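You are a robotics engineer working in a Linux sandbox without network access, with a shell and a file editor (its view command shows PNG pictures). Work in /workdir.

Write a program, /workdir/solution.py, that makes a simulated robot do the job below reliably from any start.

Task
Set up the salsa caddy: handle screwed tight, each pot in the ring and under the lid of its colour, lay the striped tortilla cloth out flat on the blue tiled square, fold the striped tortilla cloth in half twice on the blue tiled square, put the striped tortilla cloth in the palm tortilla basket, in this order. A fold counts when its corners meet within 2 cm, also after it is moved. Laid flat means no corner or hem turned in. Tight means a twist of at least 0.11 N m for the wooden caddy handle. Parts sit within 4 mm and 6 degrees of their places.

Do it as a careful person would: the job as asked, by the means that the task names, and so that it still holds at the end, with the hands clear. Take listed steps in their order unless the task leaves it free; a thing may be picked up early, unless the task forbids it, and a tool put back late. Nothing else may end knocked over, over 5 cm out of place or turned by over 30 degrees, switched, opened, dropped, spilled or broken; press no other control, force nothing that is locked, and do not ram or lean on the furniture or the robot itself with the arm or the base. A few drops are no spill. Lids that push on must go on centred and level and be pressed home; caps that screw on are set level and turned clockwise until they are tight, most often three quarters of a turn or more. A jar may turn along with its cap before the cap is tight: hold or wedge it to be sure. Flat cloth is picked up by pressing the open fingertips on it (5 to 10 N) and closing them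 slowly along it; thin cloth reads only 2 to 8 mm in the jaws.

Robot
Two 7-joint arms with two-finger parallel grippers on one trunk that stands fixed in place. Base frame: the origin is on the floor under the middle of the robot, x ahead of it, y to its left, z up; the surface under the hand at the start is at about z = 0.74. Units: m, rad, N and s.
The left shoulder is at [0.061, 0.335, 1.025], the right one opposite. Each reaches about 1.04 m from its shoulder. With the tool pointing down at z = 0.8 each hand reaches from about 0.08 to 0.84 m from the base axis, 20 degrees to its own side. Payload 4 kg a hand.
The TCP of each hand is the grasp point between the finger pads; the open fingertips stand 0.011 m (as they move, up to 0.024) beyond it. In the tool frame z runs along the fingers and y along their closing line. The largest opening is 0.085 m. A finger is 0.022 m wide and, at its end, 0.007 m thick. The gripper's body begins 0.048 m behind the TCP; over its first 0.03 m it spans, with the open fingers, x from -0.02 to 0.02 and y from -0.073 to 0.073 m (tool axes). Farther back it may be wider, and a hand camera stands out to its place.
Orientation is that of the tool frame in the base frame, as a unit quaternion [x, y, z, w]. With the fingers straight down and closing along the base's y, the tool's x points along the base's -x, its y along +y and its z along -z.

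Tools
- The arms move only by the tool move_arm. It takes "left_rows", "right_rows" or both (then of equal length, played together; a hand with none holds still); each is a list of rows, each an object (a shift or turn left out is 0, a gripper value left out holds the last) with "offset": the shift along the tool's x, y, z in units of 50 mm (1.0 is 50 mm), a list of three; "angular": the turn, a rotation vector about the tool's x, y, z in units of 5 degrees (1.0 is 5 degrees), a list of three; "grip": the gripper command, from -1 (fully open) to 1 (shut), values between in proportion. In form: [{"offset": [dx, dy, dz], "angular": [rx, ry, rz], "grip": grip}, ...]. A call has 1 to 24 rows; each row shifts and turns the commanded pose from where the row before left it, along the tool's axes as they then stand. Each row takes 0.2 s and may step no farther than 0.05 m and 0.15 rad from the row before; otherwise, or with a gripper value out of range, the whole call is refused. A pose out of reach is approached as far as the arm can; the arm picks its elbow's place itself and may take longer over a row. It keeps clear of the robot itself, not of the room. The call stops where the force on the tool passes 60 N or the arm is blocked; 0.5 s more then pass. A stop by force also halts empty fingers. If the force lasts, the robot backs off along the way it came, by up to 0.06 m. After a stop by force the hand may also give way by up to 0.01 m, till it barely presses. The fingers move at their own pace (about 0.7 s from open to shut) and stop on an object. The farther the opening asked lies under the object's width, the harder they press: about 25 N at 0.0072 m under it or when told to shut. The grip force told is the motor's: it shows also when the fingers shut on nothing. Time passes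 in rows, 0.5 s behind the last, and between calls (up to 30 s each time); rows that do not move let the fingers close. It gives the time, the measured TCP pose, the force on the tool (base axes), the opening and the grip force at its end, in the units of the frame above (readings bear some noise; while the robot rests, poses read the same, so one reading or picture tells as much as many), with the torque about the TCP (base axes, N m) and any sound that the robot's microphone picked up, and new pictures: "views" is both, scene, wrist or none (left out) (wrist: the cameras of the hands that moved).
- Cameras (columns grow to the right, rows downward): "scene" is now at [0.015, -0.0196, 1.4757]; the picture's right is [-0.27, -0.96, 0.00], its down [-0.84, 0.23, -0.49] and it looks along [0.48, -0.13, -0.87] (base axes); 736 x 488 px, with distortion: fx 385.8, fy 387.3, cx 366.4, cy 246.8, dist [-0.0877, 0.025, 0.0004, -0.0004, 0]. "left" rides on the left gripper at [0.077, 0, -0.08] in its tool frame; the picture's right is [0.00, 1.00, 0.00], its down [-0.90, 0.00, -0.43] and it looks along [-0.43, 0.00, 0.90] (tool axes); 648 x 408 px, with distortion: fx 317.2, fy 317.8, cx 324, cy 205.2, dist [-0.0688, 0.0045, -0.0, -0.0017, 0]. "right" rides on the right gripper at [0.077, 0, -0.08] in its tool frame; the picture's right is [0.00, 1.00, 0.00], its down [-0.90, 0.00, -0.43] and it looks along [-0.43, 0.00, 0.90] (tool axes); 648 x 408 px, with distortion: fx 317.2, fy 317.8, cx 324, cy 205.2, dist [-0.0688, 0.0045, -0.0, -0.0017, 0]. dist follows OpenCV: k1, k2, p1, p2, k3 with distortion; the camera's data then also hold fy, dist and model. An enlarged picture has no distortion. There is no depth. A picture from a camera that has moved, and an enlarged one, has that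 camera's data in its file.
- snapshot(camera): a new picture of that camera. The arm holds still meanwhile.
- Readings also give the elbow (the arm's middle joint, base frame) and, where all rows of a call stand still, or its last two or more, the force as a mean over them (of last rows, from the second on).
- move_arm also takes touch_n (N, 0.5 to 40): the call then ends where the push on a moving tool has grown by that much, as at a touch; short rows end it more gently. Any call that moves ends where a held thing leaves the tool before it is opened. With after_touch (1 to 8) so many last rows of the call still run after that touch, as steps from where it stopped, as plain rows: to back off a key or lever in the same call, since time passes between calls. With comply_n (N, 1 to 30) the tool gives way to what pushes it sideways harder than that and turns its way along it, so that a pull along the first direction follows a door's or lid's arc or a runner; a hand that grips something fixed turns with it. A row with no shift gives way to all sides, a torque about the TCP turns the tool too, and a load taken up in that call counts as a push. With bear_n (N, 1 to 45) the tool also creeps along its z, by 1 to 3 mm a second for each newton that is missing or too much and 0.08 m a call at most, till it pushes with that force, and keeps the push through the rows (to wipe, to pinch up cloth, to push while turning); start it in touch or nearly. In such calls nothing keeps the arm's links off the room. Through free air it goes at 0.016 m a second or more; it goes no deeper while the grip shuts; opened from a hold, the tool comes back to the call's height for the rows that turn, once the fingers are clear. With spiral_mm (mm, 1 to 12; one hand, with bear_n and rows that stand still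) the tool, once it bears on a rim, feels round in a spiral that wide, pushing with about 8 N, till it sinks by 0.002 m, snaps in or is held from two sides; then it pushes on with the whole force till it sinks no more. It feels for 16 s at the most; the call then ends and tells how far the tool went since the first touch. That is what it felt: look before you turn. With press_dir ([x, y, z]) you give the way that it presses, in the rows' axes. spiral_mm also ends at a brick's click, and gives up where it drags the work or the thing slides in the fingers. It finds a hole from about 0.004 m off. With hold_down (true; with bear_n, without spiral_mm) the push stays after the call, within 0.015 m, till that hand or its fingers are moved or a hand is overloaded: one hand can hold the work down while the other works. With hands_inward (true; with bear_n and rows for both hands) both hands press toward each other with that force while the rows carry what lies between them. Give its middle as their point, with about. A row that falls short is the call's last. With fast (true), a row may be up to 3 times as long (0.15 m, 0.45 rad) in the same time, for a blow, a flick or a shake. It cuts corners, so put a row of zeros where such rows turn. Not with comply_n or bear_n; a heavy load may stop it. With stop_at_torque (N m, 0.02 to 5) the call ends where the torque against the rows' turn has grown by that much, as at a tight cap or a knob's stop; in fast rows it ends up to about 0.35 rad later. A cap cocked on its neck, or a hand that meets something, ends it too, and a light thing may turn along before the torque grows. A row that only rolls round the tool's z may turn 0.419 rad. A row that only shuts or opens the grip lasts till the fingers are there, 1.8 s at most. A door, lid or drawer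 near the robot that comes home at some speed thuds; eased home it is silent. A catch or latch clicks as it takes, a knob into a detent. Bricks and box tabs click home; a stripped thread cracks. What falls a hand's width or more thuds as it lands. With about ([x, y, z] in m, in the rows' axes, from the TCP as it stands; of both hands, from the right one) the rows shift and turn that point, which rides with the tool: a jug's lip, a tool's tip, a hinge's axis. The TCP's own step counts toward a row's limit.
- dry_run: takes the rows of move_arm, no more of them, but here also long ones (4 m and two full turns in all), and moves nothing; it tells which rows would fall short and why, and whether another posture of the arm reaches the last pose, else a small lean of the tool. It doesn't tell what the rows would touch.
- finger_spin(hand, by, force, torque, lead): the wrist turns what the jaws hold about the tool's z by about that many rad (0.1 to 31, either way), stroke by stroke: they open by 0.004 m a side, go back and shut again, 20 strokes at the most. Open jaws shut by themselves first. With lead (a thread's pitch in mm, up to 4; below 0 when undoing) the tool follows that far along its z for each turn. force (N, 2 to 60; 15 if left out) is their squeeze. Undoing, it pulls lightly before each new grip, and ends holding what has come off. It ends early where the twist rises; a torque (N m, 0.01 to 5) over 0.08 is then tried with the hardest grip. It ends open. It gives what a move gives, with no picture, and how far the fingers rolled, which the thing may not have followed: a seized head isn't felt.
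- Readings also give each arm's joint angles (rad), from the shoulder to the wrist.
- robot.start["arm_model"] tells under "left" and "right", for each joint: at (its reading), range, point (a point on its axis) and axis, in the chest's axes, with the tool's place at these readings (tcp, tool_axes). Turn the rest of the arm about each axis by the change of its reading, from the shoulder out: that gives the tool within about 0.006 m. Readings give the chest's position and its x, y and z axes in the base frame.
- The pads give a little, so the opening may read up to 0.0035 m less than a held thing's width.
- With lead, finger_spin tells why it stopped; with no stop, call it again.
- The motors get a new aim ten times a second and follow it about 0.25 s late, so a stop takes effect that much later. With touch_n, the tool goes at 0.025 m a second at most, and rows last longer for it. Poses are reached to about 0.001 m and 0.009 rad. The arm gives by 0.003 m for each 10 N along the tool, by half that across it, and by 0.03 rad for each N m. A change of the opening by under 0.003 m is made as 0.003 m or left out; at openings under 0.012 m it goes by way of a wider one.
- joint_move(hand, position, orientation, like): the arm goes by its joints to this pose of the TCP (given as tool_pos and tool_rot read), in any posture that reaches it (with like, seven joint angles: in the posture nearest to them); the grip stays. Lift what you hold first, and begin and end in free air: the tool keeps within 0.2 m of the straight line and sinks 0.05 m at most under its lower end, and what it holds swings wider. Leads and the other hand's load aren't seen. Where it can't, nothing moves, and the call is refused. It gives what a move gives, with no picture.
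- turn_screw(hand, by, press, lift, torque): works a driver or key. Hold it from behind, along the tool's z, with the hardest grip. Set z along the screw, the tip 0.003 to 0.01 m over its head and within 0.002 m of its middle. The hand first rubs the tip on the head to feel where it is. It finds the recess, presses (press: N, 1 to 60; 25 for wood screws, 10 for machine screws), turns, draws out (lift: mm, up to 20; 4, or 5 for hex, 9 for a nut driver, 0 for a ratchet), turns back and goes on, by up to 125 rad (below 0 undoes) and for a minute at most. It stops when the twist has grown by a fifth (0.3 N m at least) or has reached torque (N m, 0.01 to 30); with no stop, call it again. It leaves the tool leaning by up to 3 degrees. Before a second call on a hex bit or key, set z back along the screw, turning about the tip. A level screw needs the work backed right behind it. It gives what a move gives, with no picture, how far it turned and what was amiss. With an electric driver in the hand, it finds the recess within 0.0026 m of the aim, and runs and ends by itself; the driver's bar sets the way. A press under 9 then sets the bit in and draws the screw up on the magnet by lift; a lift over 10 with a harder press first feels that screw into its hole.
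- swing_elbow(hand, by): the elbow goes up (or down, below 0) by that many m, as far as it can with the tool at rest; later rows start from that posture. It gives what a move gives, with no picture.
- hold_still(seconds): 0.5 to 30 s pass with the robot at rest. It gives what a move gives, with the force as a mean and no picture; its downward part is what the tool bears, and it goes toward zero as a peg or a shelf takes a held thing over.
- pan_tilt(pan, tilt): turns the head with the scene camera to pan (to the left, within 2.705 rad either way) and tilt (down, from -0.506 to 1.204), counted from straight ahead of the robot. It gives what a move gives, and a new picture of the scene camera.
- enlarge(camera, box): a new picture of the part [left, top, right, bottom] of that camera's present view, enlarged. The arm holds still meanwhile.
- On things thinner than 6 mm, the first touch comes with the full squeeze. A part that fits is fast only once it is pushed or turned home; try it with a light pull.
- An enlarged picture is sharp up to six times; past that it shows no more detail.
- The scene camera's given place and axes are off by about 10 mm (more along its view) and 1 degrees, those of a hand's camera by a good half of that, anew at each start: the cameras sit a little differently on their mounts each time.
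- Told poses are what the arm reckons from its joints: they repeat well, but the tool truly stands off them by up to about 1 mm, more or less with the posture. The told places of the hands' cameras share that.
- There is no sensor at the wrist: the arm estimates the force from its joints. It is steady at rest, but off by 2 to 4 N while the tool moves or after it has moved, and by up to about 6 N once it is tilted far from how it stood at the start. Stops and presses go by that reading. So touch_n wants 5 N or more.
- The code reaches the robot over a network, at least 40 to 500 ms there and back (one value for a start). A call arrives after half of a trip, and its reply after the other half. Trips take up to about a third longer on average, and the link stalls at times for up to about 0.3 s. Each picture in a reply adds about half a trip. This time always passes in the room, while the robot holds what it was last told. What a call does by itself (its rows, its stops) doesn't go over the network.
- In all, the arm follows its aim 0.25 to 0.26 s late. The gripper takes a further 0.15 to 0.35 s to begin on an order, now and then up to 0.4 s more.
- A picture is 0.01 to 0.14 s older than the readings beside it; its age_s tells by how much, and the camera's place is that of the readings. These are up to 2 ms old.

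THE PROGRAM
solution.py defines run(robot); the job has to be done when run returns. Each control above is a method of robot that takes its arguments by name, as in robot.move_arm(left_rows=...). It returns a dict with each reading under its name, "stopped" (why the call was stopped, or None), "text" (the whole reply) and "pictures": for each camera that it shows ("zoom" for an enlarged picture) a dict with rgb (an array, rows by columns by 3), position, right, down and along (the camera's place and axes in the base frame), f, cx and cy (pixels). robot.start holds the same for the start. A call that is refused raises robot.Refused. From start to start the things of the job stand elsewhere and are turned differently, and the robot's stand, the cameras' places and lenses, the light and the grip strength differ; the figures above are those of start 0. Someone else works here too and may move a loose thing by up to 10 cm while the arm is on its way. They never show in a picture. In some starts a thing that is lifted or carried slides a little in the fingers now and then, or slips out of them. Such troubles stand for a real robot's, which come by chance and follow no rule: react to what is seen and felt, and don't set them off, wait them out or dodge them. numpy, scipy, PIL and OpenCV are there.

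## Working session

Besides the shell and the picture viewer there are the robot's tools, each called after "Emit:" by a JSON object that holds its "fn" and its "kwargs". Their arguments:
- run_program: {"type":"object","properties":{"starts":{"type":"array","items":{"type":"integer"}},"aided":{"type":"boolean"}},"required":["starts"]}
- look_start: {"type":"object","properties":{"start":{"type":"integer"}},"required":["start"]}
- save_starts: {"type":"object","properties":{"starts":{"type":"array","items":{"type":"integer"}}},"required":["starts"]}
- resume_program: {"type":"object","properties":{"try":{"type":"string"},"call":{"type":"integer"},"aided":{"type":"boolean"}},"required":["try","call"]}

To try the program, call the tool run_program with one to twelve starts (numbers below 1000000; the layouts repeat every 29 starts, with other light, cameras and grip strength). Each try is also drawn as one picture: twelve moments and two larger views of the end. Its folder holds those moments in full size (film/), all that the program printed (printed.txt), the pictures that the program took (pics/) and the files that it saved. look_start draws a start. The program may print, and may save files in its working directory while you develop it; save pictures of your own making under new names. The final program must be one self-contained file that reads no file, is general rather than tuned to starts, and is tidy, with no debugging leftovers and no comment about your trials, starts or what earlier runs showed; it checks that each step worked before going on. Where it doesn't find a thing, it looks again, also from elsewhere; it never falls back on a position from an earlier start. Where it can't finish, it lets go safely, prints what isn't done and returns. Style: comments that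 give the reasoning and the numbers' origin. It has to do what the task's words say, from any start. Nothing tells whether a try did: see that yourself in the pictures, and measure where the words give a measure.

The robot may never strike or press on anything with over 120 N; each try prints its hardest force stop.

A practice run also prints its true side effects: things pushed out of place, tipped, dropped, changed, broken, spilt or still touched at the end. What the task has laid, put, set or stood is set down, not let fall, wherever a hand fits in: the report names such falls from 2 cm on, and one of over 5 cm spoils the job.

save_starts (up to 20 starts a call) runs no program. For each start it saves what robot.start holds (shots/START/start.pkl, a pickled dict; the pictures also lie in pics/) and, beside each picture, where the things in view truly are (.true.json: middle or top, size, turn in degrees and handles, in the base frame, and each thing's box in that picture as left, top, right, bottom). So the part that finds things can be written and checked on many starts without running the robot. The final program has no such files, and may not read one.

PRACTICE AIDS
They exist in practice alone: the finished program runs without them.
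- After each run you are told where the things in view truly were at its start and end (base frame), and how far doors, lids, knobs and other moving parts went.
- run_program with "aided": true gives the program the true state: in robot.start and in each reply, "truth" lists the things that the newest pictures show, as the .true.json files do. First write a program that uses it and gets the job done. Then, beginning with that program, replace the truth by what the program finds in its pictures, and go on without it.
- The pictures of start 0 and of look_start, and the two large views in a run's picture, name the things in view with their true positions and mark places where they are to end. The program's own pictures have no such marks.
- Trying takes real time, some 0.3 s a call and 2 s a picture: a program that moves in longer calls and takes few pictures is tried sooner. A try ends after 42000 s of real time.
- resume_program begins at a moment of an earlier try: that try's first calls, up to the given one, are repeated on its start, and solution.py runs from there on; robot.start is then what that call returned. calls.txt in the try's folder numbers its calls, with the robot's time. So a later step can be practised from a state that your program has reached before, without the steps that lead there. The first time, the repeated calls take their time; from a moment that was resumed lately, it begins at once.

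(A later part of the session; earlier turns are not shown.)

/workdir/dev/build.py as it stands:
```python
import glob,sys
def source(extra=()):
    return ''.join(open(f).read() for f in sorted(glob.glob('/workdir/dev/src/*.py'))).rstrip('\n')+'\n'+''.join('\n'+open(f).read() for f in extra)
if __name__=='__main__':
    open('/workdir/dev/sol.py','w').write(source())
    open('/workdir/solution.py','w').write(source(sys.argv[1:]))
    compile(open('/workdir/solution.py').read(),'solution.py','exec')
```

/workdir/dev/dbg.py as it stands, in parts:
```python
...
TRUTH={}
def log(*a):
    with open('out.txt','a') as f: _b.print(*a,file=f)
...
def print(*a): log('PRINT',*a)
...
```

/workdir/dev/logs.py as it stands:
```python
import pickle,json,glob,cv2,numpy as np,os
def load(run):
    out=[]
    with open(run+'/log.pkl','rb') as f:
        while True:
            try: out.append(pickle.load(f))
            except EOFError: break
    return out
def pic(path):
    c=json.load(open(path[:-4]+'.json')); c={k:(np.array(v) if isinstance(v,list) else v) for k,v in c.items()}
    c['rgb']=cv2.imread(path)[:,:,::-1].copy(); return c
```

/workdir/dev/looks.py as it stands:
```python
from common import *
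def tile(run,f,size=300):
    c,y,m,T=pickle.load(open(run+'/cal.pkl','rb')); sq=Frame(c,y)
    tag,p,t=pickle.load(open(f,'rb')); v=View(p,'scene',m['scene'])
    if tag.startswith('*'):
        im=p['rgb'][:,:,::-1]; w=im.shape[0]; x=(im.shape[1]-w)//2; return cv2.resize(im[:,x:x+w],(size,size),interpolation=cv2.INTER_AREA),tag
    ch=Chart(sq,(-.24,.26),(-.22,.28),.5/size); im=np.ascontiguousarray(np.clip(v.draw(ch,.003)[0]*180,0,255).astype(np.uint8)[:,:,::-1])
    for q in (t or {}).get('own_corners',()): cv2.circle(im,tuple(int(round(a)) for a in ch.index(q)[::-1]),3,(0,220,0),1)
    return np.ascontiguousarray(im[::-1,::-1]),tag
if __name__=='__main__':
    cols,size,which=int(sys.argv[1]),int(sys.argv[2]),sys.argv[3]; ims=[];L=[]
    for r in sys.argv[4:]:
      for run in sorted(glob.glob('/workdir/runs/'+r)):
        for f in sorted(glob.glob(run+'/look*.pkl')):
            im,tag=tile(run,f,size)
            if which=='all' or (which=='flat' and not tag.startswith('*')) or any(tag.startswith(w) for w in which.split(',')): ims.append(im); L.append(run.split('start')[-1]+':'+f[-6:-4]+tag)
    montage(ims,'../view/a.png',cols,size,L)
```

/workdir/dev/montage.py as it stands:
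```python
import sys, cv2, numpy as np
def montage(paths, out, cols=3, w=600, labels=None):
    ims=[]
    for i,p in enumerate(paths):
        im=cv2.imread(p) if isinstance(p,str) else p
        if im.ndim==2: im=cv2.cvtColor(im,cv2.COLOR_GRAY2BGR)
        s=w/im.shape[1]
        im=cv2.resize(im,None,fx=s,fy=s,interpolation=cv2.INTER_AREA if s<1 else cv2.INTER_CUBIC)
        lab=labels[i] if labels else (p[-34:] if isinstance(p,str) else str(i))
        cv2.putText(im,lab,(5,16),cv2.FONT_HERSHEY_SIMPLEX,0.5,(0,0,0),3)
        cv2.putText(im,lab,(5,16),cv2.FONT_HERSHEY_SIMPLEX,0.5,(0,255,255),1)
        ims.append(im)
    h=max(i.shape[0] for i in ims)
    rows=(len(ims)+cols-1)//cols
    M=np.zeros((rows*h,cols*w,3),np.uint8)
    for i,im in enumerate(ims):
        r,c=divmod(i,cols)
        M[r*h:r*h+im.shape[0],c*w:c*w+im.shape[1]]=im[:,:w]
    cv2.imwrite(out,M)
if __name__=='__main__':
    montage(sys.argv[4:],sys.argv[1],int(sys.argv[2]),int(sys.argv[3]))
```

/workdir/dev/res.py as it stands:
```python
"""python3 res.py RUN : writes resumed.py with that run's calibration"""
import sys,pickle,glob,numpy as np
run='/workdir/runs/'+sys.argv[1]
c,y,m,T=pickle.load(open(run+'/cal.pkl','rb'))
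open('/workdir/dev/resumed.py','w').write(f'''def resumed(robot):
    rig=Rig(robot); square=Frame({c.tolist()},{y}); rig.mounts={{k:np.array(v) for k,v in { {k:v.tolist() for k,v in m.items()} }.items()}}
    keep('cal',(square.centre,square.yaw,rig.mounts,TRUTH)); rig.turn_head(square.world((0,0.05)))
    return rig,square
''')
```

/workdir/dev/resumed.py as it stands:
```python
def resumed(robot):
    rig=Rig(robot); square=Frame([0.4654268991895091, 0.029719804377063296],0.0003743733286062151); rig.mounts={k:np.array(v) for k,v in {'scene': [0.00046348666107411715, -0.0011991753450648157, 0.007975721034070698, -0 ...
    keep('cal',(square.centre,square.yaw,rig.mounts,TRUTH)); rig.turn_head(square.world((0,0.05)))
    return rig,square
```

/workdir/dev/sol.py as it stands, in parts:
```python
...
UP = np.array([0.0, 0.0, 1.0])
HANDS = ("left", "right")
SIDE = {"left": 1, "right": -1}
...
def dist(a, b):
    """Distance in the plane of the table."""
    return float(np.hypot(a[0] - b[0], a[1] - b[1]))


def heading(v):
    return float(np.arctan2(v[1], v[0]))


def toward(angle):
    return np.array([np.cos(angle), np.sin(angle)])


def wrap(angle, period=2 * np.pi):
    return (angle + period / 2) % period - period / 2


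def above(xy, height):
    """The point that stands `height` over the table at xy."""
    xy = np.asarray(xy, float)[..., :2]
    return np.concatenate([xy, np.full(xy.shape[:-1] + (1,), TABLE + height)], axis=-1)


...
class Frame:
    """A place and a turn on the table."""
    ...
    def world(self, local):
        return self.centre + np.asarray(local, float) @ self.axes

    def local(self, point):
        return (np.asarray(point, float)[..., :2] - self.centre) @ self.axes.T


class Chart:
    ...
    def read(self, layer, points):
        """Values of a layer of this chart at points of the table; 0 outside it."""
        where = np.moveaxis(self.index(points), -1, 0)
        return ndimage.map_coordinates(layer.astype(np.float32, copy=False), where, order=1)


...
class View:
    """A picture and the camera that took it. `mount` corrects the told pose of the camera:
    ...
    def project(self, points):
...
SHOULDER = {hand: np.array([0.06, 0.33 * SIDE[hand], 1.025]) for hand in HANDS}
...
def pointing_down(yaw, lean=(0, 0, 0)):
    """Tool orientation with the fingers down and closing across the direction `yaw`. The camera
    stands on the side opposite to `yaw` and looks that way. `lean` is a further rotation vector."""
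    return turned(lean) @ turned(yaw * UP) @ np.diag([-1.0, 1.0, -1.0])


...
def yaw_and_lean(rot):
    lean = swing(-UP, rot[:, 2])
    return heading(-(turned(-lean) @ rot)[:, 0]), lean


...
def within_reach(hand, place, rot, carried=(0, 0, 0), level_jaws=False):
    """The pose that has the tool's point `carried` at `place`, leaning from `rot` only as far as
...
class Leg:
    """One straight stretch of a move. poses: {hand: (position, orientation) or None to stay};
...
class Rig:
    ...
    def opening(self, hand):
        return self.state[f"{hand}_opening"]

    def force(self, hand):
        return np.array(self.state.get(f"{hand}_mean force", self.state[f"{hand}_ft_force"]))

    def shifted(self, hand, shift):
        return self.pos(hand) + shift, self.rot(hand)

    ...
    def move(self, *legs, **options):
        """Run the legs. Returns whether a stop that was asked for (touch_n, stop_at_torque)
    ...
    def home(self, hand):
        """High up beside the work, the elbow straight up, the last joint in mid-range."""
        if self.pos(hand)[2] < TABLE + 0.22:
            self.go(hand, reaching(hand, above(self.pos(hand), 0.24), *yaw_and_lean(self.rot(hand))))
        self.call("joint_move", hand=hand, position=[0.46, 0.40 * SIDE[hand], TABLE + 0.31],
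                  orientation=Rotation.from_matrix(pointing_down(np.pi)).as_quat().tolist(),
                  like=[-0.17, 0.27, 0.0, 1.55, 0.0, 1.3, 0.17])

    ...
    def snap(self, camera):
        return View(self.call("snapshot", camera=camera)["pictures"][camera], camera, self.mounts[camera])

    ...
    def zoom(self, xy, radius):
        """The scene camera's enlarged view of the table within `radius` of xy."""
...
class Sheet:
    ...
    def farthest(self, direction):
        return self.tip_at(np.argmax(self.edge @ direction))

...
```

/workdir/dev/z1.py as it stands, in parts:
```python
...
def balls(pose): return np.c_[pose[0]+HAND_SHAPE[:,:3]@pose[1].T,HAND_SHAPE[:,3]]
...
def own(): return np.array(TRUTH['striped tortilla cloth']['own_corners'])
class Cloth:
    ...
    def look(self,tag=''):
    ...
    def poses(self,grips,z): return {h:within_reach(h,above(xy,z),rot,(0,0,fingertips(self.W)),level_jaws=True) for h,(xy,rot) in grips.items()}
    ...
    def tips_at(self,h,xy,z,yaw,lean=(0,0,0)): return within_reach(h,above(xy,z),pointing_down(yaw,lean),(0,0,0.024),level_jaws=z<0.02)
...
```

```bash
cd /workdir/dev; grep -B1 "NOTE look 2" ../runs/015_start24/out.txt | cut -c1-200; cat > z4.py <<'E'
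def press(self,grips,W,F=7):
    rig=self.rig; self.W=W; H=dict.fromkeys(grips)
    rig.move(Leg(self.poses(grips,0.12),opening=W),Leg(self.poses(grips,0.004),0.15))
    for _ in range(4):
        rig.move(Leg(H,rows=3),bear_n=F)
        if min(rig.force(h)[2] for h in H)>F-2.5: break
    log('NOTE press',_,[rig.force(h)[2] for h in H])
def pinch(self,grips,W=0.04,F=7):
    rig=self.rig; H=dict.fromkeys(grips); press(self,grips,W,F)
    try: rig.move(Leg(H,opening=(W,0),rows=10),Leg(H,rows=2),bear_n=F)
    except Trouble as e: log('NOTE',e); rig.move(Leg(H,opening=0,rows=3))
    log('NOTE pinch',[(h,rig.opening(h)) for h in grips])
def drag(self,shifts,F=6,**k):
    rig=self.rig
    try: rig.move(Leg({h:rig.shifted(h,np.append(s,0)) for h,s in shifts.items()},0.04,**k),bear_n=F)
    except Trouble as e: log('NOTE',e)
    log('NOTE drag',[rig.force(h) for h in shifts])
def up(self,hands): self.rig.move(Leg({h:within_reach(h,*self.rig.shifted(h,0.05*UP)) for h in hands},0.1))
def quad(s): return {(x,y):s.farthest(np.array([x,y])).point for x in(1,-1) for y in(1,-1)}
def run(robot):
    rig,sq=resumed(robot); c=Cloth(rig,sq,0); X=np.array([1.,0]); Y=np.array([0,1.]); H=dict.fromkeys(HANDS)
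    try:
        K=quad(c.look('0'))
        G={h:(K[1,SIDE[h]]-0.016*X-0.016*SIDE[h]*Y,pointing_down(-SIDE[h]*np.pi/2)) for h in HANDS}
        pinch(c,G); d=dist(G['left'][0],G['right'][0])
        at=lambda x,z,span:{h:c.tips_at(h,sq.world((x,SIDE[h]*span/2)),z,-SIDE[h]*np.pi/2) for h in HANDS}
        rig.move(Leg(at(0.05,0.15,d),0.15),Leg(at(-0.1,0.31,d),0.15),Leg(at(-0.21,0.3,d),0.12),Leg(H,rows=3)); rig.snap('left'); rig.snap('scene')
        rig.move(*(Leg(at(x,z,d),0.13 if z>0.03 else 0.06) for x,z in [(-0.19,0.28),(-0.1,0.23),(0,0.13),(0.08,0.05),(0.12,0.02),(0.115,0.004)])); rig.snap('left')
        rig.move(Leg(H,rows=4),bear_n=6); rig.snap('left')
        drag(c,{h:0.02*X for h in HANDS},opening=(0.004,0.03),rows=6); rig.snap('left'); up(c,HANDS); rig.snap('left')
        K=quad(c.look('lay'))
        for x in (-1,1):
            G={h:(K[x,SIDE[h]]-x*0.02*X-0.02*SIDE[h]*Y,pointing_down(-SIDE[h]*np.pi/2)) for h in HANDS}
            press(c,G,0.012,6); drag(c,{h:sq.world((0.15*x-(0.03 if x<0 else 0),0.15*SIDE[h]))-K[x,SIDE[h]] for h in HANDS}); up(c,HANDS)
            K=quad(c.look('drag'))
        G={h:((K[1,SIDE[h]]+K[-1,SIDE[h]])/2-0.02*SIDE[h]*Y,pointing_down(-SIDE[h]*np.pi/2)) for h in HANDS}
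        pinch(c,G); d=dist(G['left'][0],G['right'][0])
        rig.move(Leg(at(0,0.17,d),0.1),Leg(at(-0.13,0.16,d),0.12),Leg(H,rows=3)); rig.snap('left'); rig.snap('scene')
        rig.move(*(Leg(at(x,z,d),0.1) for x,z in [(-0.12,0.14),(-0.03,0.09),(0.05,0.015),(0.06,0.006)])); rig.snap('left')
        rig.move(Leg(H,opening=0.02,rows=4),Leg(at(0.06,0.04,d),0.06)); rig.snap('left')
        K=quad(c.look('f1'))
        m=np.mean(list(K.values()),0); h='left'
        pinch(c,{h:(m,pointing_down(np.pi))},0.045,8); one=lambda y,z:Leg({h:c.tips_at(h,sq.world((0,y)),z,np.pi)},0.1)
        rig.move(one(0,0.18),one(-0.12,0.17),Leg(H,rows=3)); rig.snap('left'); rig.snap('scene')
        rig.move(one(-0.11,0.145),one(-0.03,0.09),one(0.05,0.015),one(0.06,0.008))
        rig.move(Leg({h:None},opening=0.025,rows=4),one(0.06,0.05))
        c.look('f2')
    except Exception: log(_tb.format_exc())
E
python3 res.py 015_start24; python3 build.py dbg.py z1.py resumed.py z4.py
```

```text
  #49 enlarge scene
NOTE look 2 pair area 0.85 0.88 0.758 [[-151, -139, 1], [-161, 131, 1], [121, 143, 7], [121, -145, 1]]
```

Emit:
{"fn": "resume_program", "kwargs": {"try": "015_start24", "call": 49, "aided": true}}

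```text
start 24: the program ran to its end; ended at 266 s after 57 calls; force stops 0; side effects: none; picture: runs/016_start24/film.png
truly, at the start (base frame, m): stone caddy base middle [0.603, -0.378, 0.756], turned -107.0 degrees; red salsa pot middle [0.461, -0.173, 0.765], turned 123.0 degrees; red pot lid middle [0.323, -0.286, 0.763], turned -90.0 degrees; green salsa pot middle [0.274, -0.446, 0.767], turned -102.0 degrees; green pot lid middle [0.322, -0.364, 0.763], turned -90.0 degrees; white cream pot middle [0.402, -0.365, 0.769], turned -90.0 degrees; white pot lid middle [0.323, -0.208, 0.763], turned -90.0 degrees; wooden caddy handle middle [0.392, -0.443, 0.81], turned -90.0 degrees; striped tortilla cloth middle [0.652, 0.429, 0.758], its own corners [[0.774, 0.419, 0.741], [0.714, 0.461, 0.747], [0.612, 0.415, 0.741], [0.701, 0.394, 0.767]], 20% lying open; blue tiled square top [0.465, 0.03, 0.74], turned 90.0 degrees; tortilla basket top [0.385, 0.345, 0.745], turned -89.0 degrees; palm tortilla basket middle [0.385, 0.345, 0.76], turned -89.0 degrees; purple prep board middle [0.362, -0.322, 0.744], turned -90.0 degrees; caddy leaflet middle [0.848, 0.004, 0.873], turned -97.0 degrees
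truly, at the end (base frame, m): stone caddy base middle [0.603, -0.378, 0.756], turned -107.0 degrees; red salsa pot middle [0.461, -0.173, 0.765], turned 123.0 degrees; red pot lid middle [0.323, -0.286, 0.763], turned -90.0 degrees; green salsa pot middle [0.274, -0.446, 0.767], turned -102.0 degrees; green pot lid middle [0.322, -0.364, 0.763], turned -90.0 degrees; white cream pot middle [0.402, -0.365, 0.769], turned -90.0 degrees; white pot lid middle [0.323, -0.208, 0.763], turned -90.0 degrees; wooden caddy handle middle [0.392, -0.443, 0.81], turned -90.0 degrees; striped tortilla cloth middle [0.468, 0.013, 0.746], its own corners [[0.464, -0.049, 0.761], [0.395, -0.046, 0.744], [0.443, -0.03, 0.741], [0.441, -0.083, 0.749]], 27% lying open; blue tiled square top [0.465, 0.03, 0.74], turned 90.0 degrees; tortilla basket top [0.385, 0.345, 0.745], turned -89.0 degrees; palm tortilla basket middle [0.385, 0.345, 0.76], turned -89.0 degrees; purple prep board middle [0.362, -0.322, 0.744], turned -90.0 degrees
```

```bash
cd /workdir/dev; R=$(ls -d ../runs/* | tail -1); echo $R; grep -vE "^  #" $R/out.txt | cut -c1-220; python3 looks.py 6 300 all $(basename $R); cp ../view/a.png ../view/b.png; cat pm.py; ls $R/pics/*.png | xargs -n1 basename | tr '\n' ' '
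```

```text
../runs/016_start24
NOTE var 0
NOTE look 1 0 area 0.85 0.88 0.758 [[-151, -139, 1], [-161, 131, 1], [121, 143, 7], [121, -145, 1]]
NOTE press 1 [np.float64(7.39), np.float64(7.25)]
NOTE pinch [('left', 0.0023), ('right', 0.003)]
NOTE drag [array([-1.7,  0. ,  5.6]), array([-3. , -0.1,  6.6])]
NOTE look 2 lay area 0.94 0.97 0.755 [[-142, -145, 8], [-145, 142, 3], [144, 144, 10], [130, -144, 1]]
NOTE press 1 [np.float64(6.36), np.float64(5.91)]
NOTE drag [array([ 5.7, -0.8,  7.5]), array([0.2, 2.7, 5.8])]
NOTE look 3 drag area 0.95 1.0 0.749 [[-187, -142, 3], [-179, 151, 1], [110, 141, 9], [103, -149, 1]]
NOTE press 1 [np.float64(6.66), np.float64(5.47)]
NOTE drag [array([-1.9, -1.7,  5.7]), array([-2.8,  2.8,  5. ])]
NOTE look 4 drag area 0.96 0.99 0.746 [[-139, -144, 4], [-140, 145, 1], [151, 150, 5], [155, -146, 1]]
NOTE press 1 [np.float64(7.17), np.float64(6.65)]
NOTE pinch [('left', 0.0019), ('right', 0.0019)]
NOTE look 5 f1 area 0.50 0.52 0.752 [[-73, -147, 8], [-73, 146, 4], [-70, 148, 1], [-70, -148, 6]]
NOTE press 0 [np.float64(6.51)]
NOTE pinch [('left', 0.0053)]
NOTE look 6 f2 area 0.26 0.27 0.773 [[-1, -79, 21], [-70, -76, 4], [-22, -60, 1], [-24, -113, 9]]
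import sys,glob
from montage import montage
cols,w=int(sys.argv[1]),int(sys.argv[2])
P=sorted(glob.glob(f'/workdir/runs/{sys.argv[3]}/pics/*.png'),key=lambda p:int(p.split('/')[-1].split('_')[0]))
P=eval('P['+sys.argv[4]+']')
montage(P,'../view/a.png',cols,w,[p.split('/')[-1][:-4] for p in P])
068_zoom.png 069_scene.png 071_zoom.png 079_left.png 080_scene.png 082_left.png 084_left.png 087_left.png 089_left.png 091_zoom.png 100_zoom.png 108_zoom.png 116_left.png 117_scene.png 119_left.png 121_left.png 123_zoom.png 130_left.png 131_scene.png 135_zoom.png 
```

View /workdir/view/b.png

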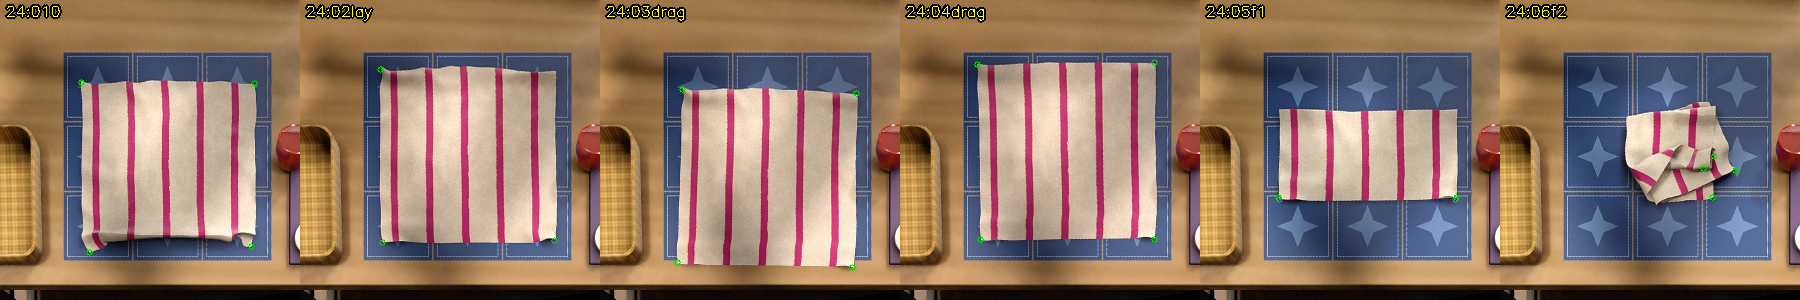

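```bash
cd /workdir/dev; python3 pm.py 4 470 016_start24 '3:9]+P[12:16]+P[17:19'; grep -n -E "enlarge|look" ../runs/016_start24/calls.txt | tail -5 | cut -c1-150; python3 - <<'E'
import pickle,json,glob
T=pickle.load(open('/workdir/runs/015_start24/cal.pkl','rb'))[3]
for k in T:
    if 'basket' in k or 'cloth' in k or 'leaflet' in k or 'square' in k: print(T[k])
E
```

```text
69:69 175.0 s enlarge
76:76 189.2 s enlarge
83:83 203.6 s enlarge
96:96 236.7 s enlarge
106:106 266.1 s enlarge
{'name': 'striped tortilla cloth', 'centre': [0.652, 0.429, 0.758], 'corners': [[0.569, 0.388, 0.749], [0.736, 0.378, 0.742], [0.774, 0.419, 0.741], [0.576, 0.475, 0.761]], 'top_z': 0.802, 'own_corners': [[0.774, 0.419, 0.741], [0.714, 0.461, 0.747], [0.612, 0.415, 0.741], [0.701, 0.394, 0.767]], 'lies_open': 0.2}
{'name': 'blue tiled square', 'top': [0.465, 0.03, 0.74], 'size': [0.35, 0.35], 'yaw': 90.0}
{'name': 'tortilla basket', 'top': [0.385, 0.345, 0.745], 'size': [0.2, 0.2], 'yaw': -89.0}
{'name': 'palm tortilla basket', 'centre': [0.385, 0.345, 0.76], 'size': [0.21, 0.21, 0.04], 'yaw': -89.0, 'tilt': 0, 'foot_top_z': [0.74, 0.78]}
{'name': 'caddy leaflet', 'centre': [0.848, 0.004, 0.873], 'size': [0.42, 0.193, 0.265], 'yaw': -97.0, 'tilt': 0, 'foot_top_z': [0.74, 1.005]}
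```

View /workdir/view/a.png

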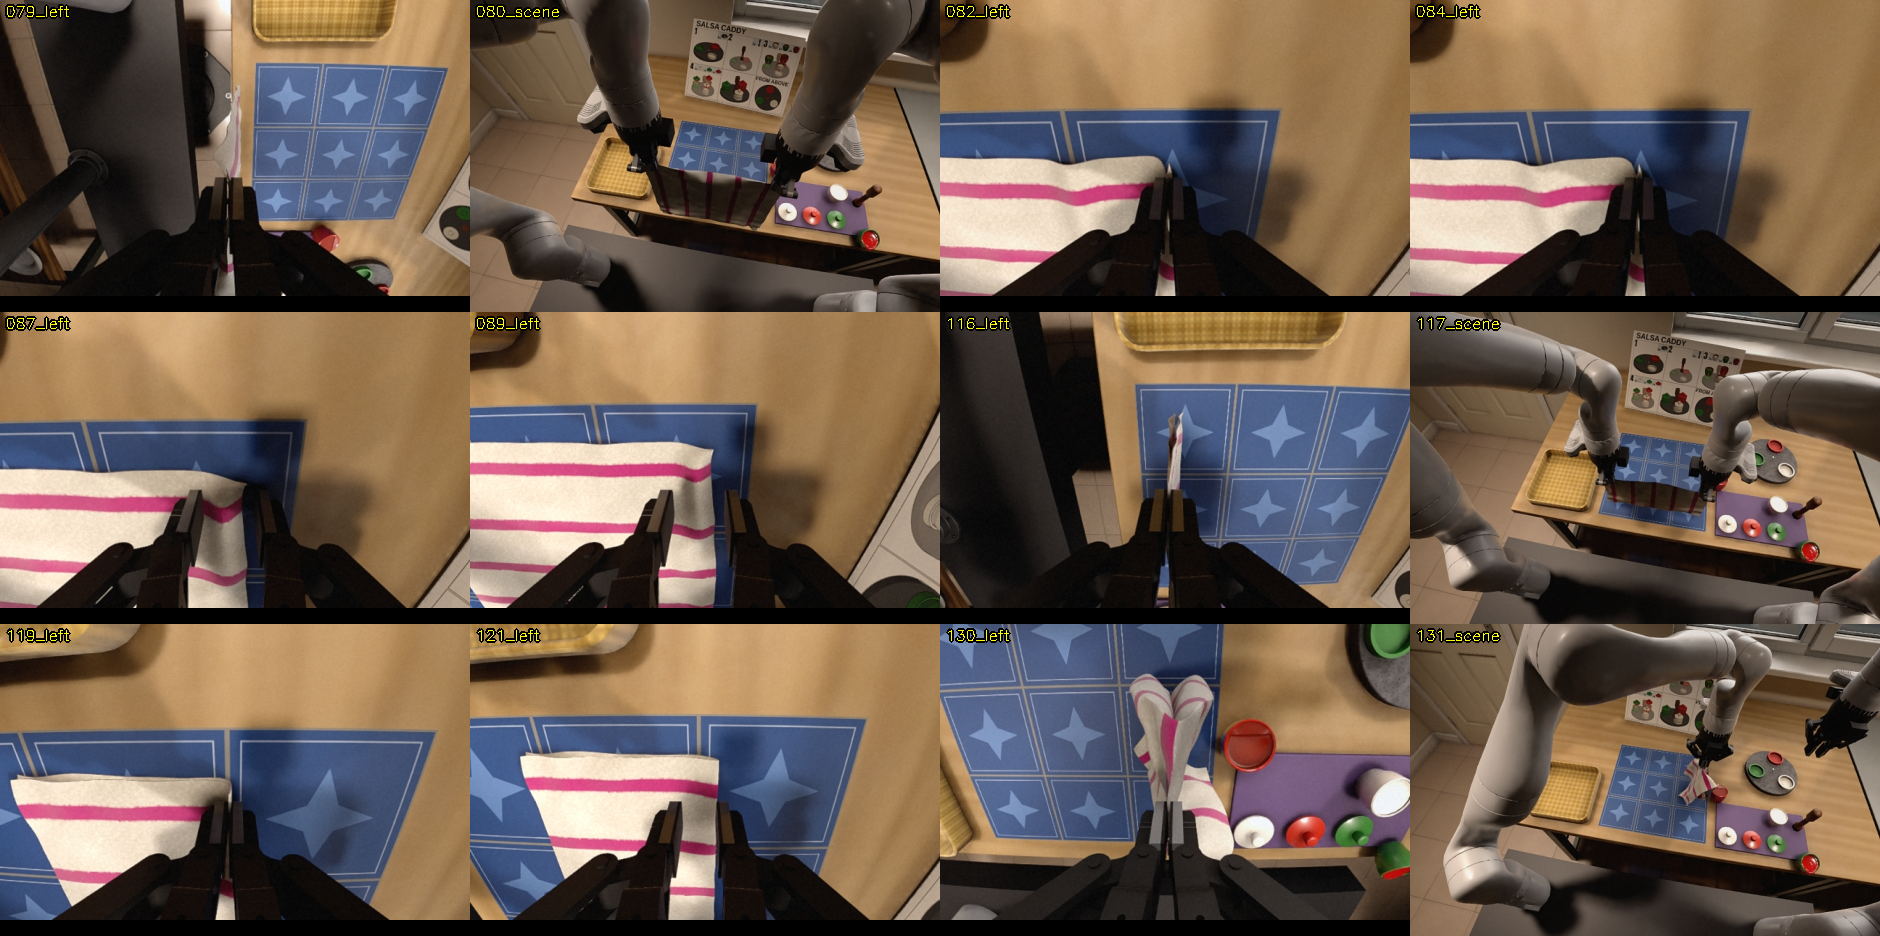

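```bash
cd /workdir/dev; cat > t.py <<'E'
from common import *
ims=[]
for run,k,n in (('015_start45',9,None),('015_start53',7,None)):
    run='/workdir/runs/'+run; m=pickle.load(open(run+'/cal.pkl','rb'))[2]
    tag,p,t=pickle.load(open(run+'/look%02d.pkl'%k,'rb')); v=View(p,'scene',m['scene'])
    for line in open(run+'/out.txt'):
        if line.startswith('  #'): n=int(line.split()[0][1:])
        if line.startswith('NOTE peek %d '%k): break
    r={a:c for a,b,c in load(run)}[n-1]; im=np.ascontiguousarray((255*(p['rgb'][:,:,::-1]/255.)**.55).astype(np.uint8))
    exec(open('z1.py').read().split('class')[0])
    for h in HANDS:
        for b in balls((np.array(r[h+'_tool_pos']),Rotation.from_quat(r[h+'_tool_rot']).as_matrix())):
            q=v.project(b[None,:3])[0]; cv2.circle(im,tuple(map(int,q)),int(b[3]*v.focal[0]/np.linalg.norm(b[:3]-v.pos)),(0,255,0),1)
    ims.append(im)
montage(ims,'../view/a.png',2,800,['',''])
E
python3 t.py
```

```text
(no output)
```

View /workdir/view/a.png

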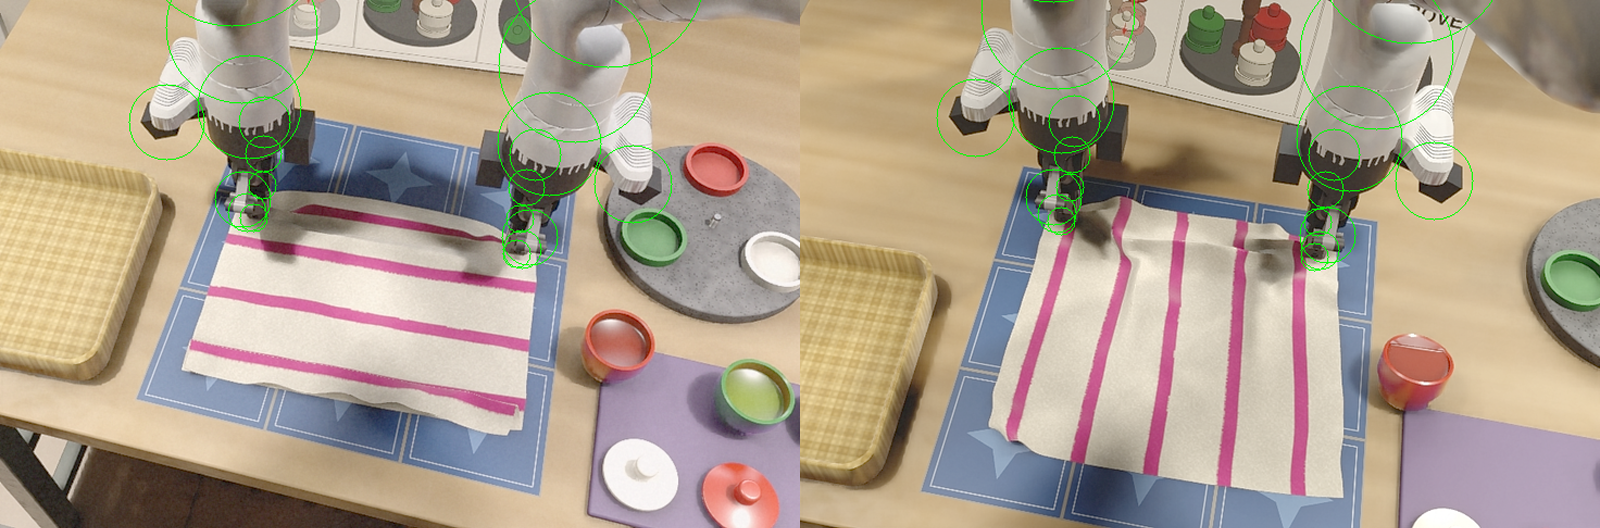

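```bash
cd /workdir/dev; cat > t.py <<'E'
from common import *
for s in range(29):
    T={}
    for f in glob.glob(f'/workdir/shots/{s}/pics/*.true.json'):
        j=json.load(open(f)); j=j if isinstance(j,list) else j.get('things',j)
        for t in j: T[t['name']]=t
    if 'palm tortilla basket' not in T: print(s,'no basket',T['blue tiled square']['top']); continue
    b=T['palm tortilla basket']; f=Frame(b['centre'],wrap(np.radians(b['yaw']),np.pi/2)); out=[]
    for h in HANDS:
      for x,z in ((-.13,.17),(0,.06),(.055,.01)):
        p,r=within_reach(h,above(f.world((x,SIDE[h]*.055)),z),pointing_down(f.yaw-SIDE[h]*np.pi/2,(-SIDE[h]*.15,0,0)),(0,0,.024),True)
        out.append('%.2f/%.2f'%(-SIDE[h]*yaw_and_lean(r)[1][0],np.linalg.norm(p-r[:,2]*.31-SHOULDER[h])))
    print(s,T['blue tiled square']['top'][:2],b['centre'][:2],round(np.degrees(f.yaw)),*out,(np.array(T.get('stone caddy base',b)['centre'])-T['blue tiled square']['top'])[:2])
E
python3 t.py
```

```text
0 [0.415, -0.12] [0.35, 0.185] 0 0.15/0.27 0.15/0.31 0.15/0.35 0.15/0.49 0.15/0.51 0.15/0.54 [ 0.148 -0.288]
1 [0.465, 0.03] [0.4, 0.335] 0 0.15/0.32 0.15/0.37 0.15/0.41 0.15/0.64 0.15/0.66 0.15/0.69 [ 0.139 -0.311]
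2 [0.565, 0.03] [0.481, 0.368] 4 0.15/0.38 0.15/0.45 0.15/0.50 0.15/0.69 0.20/0.72 0.34/0.72 [ 0.115 -0.23 ]
3 [0.515, -0.02] [0.445, 0.29] 2 0.15/0.34 0.15/0.40 0.15/0.45 0.15/0.61 0.15/0.65 0.15/0.68 [ 0.134 -0.328]
4 [0.565, 0.03] [0.481, 0.359] 5 0.15/0.38 0.15/0.45 0.15/0.49 0.15/0.68 0.18/0.72 0.32/0.72 [ 0.108 -0.292]
5 [0.615, -0.02] [0.54, 0.318] 5 0.15/0.42 0.15/0.50 0.15/0.54 0.15/0.67 0.20/0.72 0.38/0.72 [ 0.13  -0.309]
6 [0.465, -0.02] [0.398, 0.31] 1 0.15/0.31 0.15/0.36 0.15/0.41 0.15/0.61 0.15/0.64 0.15/0.67 [ 0.138 -0.28 ]
7 [0.515, 0.03] [0.425, 0.353] 2 0.15/0.34 0.15/0.40 0.15/0.44 0.15/0.66 0.15/0.69 0.15/0.72 [ 0.12 -0.3 ]
8 [0.465, 0.03] [0.375, 0.336] -2 0.15/0.31 0.15/0.35 0.15/0.39 0.15/0.63 0.15/0.65 0.15/0.67 [ 0.172 -0.398]
9 [0.565, 0.03] [0.498, 0.349] 2 0.15/0.39 0.15/0.47 0.15/0.51 0.15/0.68 0.18/0.72 0.31/0.72 [ 0.124 -0.249]
10 [0.415, -0.07] [0.351, 0.239] -1 0.15/0.27 0.15/0.31 0.15/0.35 0.15/0.54 0.15/0.56 0.15/0.58 [ 0.145 -0.246]
11 [0.565, 0.03] [0.5, 0.354] -3 0.15/0.40 0.15/0.47 0.15/0.52 0.15/0.70 0.18/0.72 0.29/0.72 [ 0.125 -0.349]
12 [0.415, -0.07] [0.325, 0.258] 1 -0.07/0.26 0.15/0.29 0.15/0.33 0.15/0.54 0.15/0.56 0.15/0.58 [ 0.133 -0.4  ]
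13 [0.415, -0.07] [0.328, 0.265] -3 0.15/0.26 0.15/0.29 0.15/0.33 0.15/0.56 0.15/0.57 0.15/0.59 [ 0.137 -0.265]
14 [0.415, 0.03] [0.34, 0.361] 2 0.15/0.29 0.15/0.33 0.15/0.36 0.15/0.64 0.15/0.66 0.15/0.68 [ 0.144 -0.25 ]
15 [0.565, 0.03] [0.481, 0.357] 5 0.15/0.38 0.15/0.45 0.15/0.49 0.15/0.68 0.17/0.72 0.31/0.72 [ 0.117 -0.249]
16 [0.465, 0.08] [0.393, 0.397] 3 0.15/0.34 0.15/0.39 0.15/0.43 0.15/0.68 0.15/0.71 0.21/0.72 [ 0.12 -0.3 ]
17 [0.415, -0.12] [0.332, 0.186] -6 0.15/0.26 0.15/0.30 0.15/0.34 0.15/0.50 0.15/0.50 0.15/0.52 [ 0.131 -0.254]
18 [0.515, -0.07] [0.446, 0.239] -5 0.15/0.34 0.15/0.40 0.15/0.45 0.15/0.58 0.15/0.61 0.15/0.64 [ 0.143 -0.288]
19 [0.415, 0.03] [0.341, 0.337] -7 0.15/0.30 0.15/0.33 0.15/0.36 0.15/0.63 0.15/0.63 0.15/0.65 [ 0.14  -0.288]
20 [0.465, 0.03] [0.391, 0.362] -9 0.15/0.34 0.15/0.38 0.15/0.42 0.15/0.67 0.15/0.68 0.15/0.69 [ 0.137 -0.387]
21 [0.415, -0.12] [0.334, 0.196] 0 0.15/0.26 0.15/0.29 0.15/0.33 0.15/0.49 0.15/0.51 0.15/0.54 [ 0.149 -0.334]
22 [0.465, -0.02] [0.394, 0.291] -4 0.15/0.31 0.15/0.36 0.15/0.40 0.15/0.60 0.15/0.62 0.15/0.64 [ 0.127 -0.324]
23 [0.465, 0.03] [0.385, 0.358] 4 0.15/0.31 0.15/0.36 0.15/0.40 0.15/0.64 0.15/0.68 0.15/0.70 [ 0.12 -0.3 ]
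24 [0.465, 0.03] [0.385, 0.345] 1 0.15/0.31 0.15/0.36 0.15/0.40 0.15/0.64 0.15/0.67 0.15/0.69 [ 0.138 -0.408]
25 [0.515, -0.02] [0.442, 0.311] -6 0.15/0.35 0.15/0.41 0.15/0.45 0.15/0.64 0.15/0.66 0.15/0.69 [ 0.137 -0.388]
26 [0.415, -0.02] [0.342, 0.293] -8 0.15/0.28 0.15/0.32 0.15/0.35 0.15/0.60 0.15/0.60 0.15/0.61 [ 0.123 -0.28 ]
27 [0.565, 0.13] [0.497, 0.453] -4 0.15/0.45 0.15/0.51 0.15/0.55 0.34/0.72 0.46/0.72 0.57/0.72 [ 0.115 -0.202]
28 [0.515, 0.03] [0.449, 0.354] 3 0.15/0.36 0.15/0.42 0.15/0.46 0.15/0.67 0.15/0.71 0.20/0.72 [ 0.12 -0.3 ]
```

```bash
cd /workdir/dev; python3 - <<'E'
s=open('z4.py').read().split('def run')[0]
s+='''
def pair(c,mid,yaw,z,span,lean=0.2):
    """yaw: the way of travel; left hand on its left"""
    f=Frame(mid,yaw)
    return {h:within_reach(h,above(f.world((0,SIDE[h]*span/2)),z),pointing_down(yaw-SIDE[h]*np.pi/2,-SIDE[h]*lean*np.append(toward(yaw),0)),(0,0,0.024),True) for h in HANDS}
def grips(mid,yaw,span,lean=0.2):
    f=Frame(mid,yaw)
    return {h:(f.world((0,SIDE[h]*span/2)),pointing_down(yaw-SIDE[h]*np.pi/2,-SIDE[h]*lean*np.append(toward(yaw),0))) for h in HANDS}
def run(robot):
    rig,sq=resumed(robot); c=Cloth(rig,sq,0); X=np.array([1.,0]); Y=np.array([0,1.]); H=dict.fromkeys(HANDS)
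    try:
        K=quad(c.look('0')); a,b=(K[1,1]+K[1,-1])/2,(K[-1,1]+K[-1,-1])/2
        d=dist(a,b)-0.03; m=(a+b)/2; yaw=heading(a-b)-np.pi/2
        pinch(c,grips(m,yaw,d),0.04,8); rig.snap('left'); rig.snap('right')
        P=lambda x,z,y=0,s=0.1:Leg(pair(c,sq.world((x,0)),y,z,d),s)
        rig.move(Leg(pair(c,m,yaw,0.18,d),0.1),*(P(-0.13*t,0.18,yaw*(1-t)) for t in np.linspace(0,1,14)[1:]),Leg(H,rows=3)); rig.snap('left'); rig.snap('right')
        rig.move(*(P(x,z) for x,z in [(-0.12,0.14),(-0.03,0.09),(0.05,0.017),(0.06,0.009)]))
        rig.move(Leg(H,opening=0.025,rows=4),P(0.06,0.04,0,0.06)); rig.snap('left'); rig.snap('right')
        K=quad(c.look('f2')); a,b=K[1,1],K[1,-1]; d=dist(a,b)-0.03; yaw=heading(a-b)-np.pi/2; m=(a+b)/2-0.003*toward(yaw)
        press(c,grips(m,yaw,d),0.04,7)
        drag(c,{h:-0.017*toward(yaw) for h in HANDS},7,opening=(0.04,0),rows=10); rig.move(Leg(H,rows=2,opening=0))
        log('NOTE pinch',[(h,rig.opening(h)) for h in HANDS]); rig.snap('left'); rig.snap('right')
        b=TRUTH['palm tortilla basket']; f=Frame(b['centre'],wrap(np.radians(b['yaw']),np.pi/2))
        P=lambda x,z,s=0.1:Leg(pair(c,f.world((x,0)),f.yaw,z,d),s)
        rig.move(Leg(pair(c,m-0.08*X,yaw,0.21,d),0.1),P(-0.13,0.21),Leg(H,rows=3)); rig.snap('left'); rig.snap('right')
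        rig.move(*(P(x,z) for x,z in [(-0.12,0.165),(-0.03,0.11),(0.045,0.025),(0.055,0.014)]))
        rig.move(Leg(H,opening=0.022,rows=4),P(0.055,0.07,0.06)); rig.snap('left'); rig.snap('right')
        for h in HANDS[::-1]: rig.home(h)
        rig.zoom(f.centre,0.15); log('NOTE',TRUTH['striped tortilla cloth'],f.local(own()))
    except Exception: log(_tb.format_exc())
'''
open('z5.py','w').write(s)
E
python3 build.py dbg.py z1.py resumed.py z5.py
```

```text
(no output)
```

Emit:
{"fn": "resume_program", "kwargs": {"try": "016_start24", "call": 96, "aided": true}}

```text
start 24: the program ran to its end; ended at 268 s after 14 calls; force stops 0; side effects: tortilla cloth is still touched; picture: runs/017_start24/film.png
truly, at the start (base frame, m): stone caddy base middle [0.603, -0.378, 0.756], turned -107.0 degrees; red salsa pot middle [0.461, -0.173, 0.765], turned 123.0 degrees; red pot lid middle [0.323, -0.286, 0.763], turned -90.0 degrees; green salsa pot middle [0.274, -0.446, 0.767], turned -102.0 degrees; green pot lid middle [0.322, -0.364, 0.763], turned -90.0 degrees; white cream pot middle [0.402, -0.365, 0.769], turned -90.0 degrees; white pot lid middle [0.323, -0.208, 0.763], turned -90.0 degrees; wooden caddy handle middle [0.392, -0.443, 0.81], turned -90.0 degrees; striped tortilla cloth middle [0.652, 0.429, 0.758], its own corners [[0.774, 0.419, 0.741], [0.714, 0.461, 0.747], [0.612, 0.415, 0.741], [0.701, 0.394, 0.767]], 20% lying open; blue tiled square top [0.465, 0.03, 0.74], turned 90.0 degrees; tortilla basket top [0.385, 0.345, 0.745], turned -89.0 degrees; palm tortilla basket middle [0.385, 0.345, 0.76], turned -89.0 degrees; purple prep board middle [0.362, -0.322, 0.744], turned -90.0 degrees; caddy leaflet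 middle [0.848, 0.004, 0.873], turned -97.0 degrees
truly, at the end (base frame, m): stone caddy base middle [0.603, -0.378, 0.756], turned -107.0 degrees; red salsa pot middle [0.461, -0.173, 0.765], turned 123.0 degrees; red pot lid middle [0.323, -0.286, 0.763], turned -90.0 degrees; green salsa pot middle [0.274, -0.446, 0.767], turned -102.0 degrees; green pot lid middle [0.322, -0.364, 0.763], turned -90.0 degrees; white cream pot middle [0.402, -0.365, 0.769], turned -90.0 degrees; white pot lid middle [0.323, -0.208, 0.763], turned -90.0 degrees; wooden caddy handle middle [0.392, -0.443, 0.81], turned -90.0 degrees; striped tortilla cloth middle [0.421, 0.02, 0.764], its own corners [[0.38, -0.054, 0.741], [0.353, -0.05, 0.745], [0.354, -0.051, 0.741], [0.368, -0.047, 0.741]], 20% lying open; blue tiled square top [0.465, 0.03, 0.74], turned 90.0 degrees; tortilla basket top [0.385, 0.345, 0.745], turned -89.0 degrees; palm tortilla basket middle [0.385, 0.345, 0.76], turned -89.0 degrees; purple prep board middle [0.362, -0.322, 0.744], turned -90.0 degrees; caddy leaflet middle [0.848, 0.004, 0.873], turned -97.0 degrees
```

```bash
cd /workdir/dev; R=$(ls -d ../runs/* | tail -1); echo $R; grep -vE "^  #" $R/out.txt | cut -c1-420; python3 pm.py 4 470 $(basename $R) '-14:'
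```

```text
../runs/017_start24
NOTE var 0
NOTE look 1 0 area 0.50 0.52 0.752 [[-73, -147, 8], [-73, 146, 4], [-70, 148, 1], [-70, -148, 6]]
NOTE press 0 [np.float64(6.59), np.float64(6.83)]
NOTE pinch [('left', 0.003), ('right', 0.0042)]
Traceback (most recent call last):
  File "solution.py", line 1362, in run
    rig.move(*(P(x,z) for x,z in [(-0.12,0.14),(-0.03,0.09),(0.05,0.017),(0.06,0.009)]))
    ~~~~~~~~^^^^^^^^^^^^^^^^^^^^^^^^^^^^^^^^^^^^^^^^^^^^^^^^^^^^^^^^^^^^^^^^^^^^^^^^^^^^
  File "solution.py", line 437, in move
    raise Trouble("a pose was out of reach")
<run_path>.Trouble: a pose was out of reach
```

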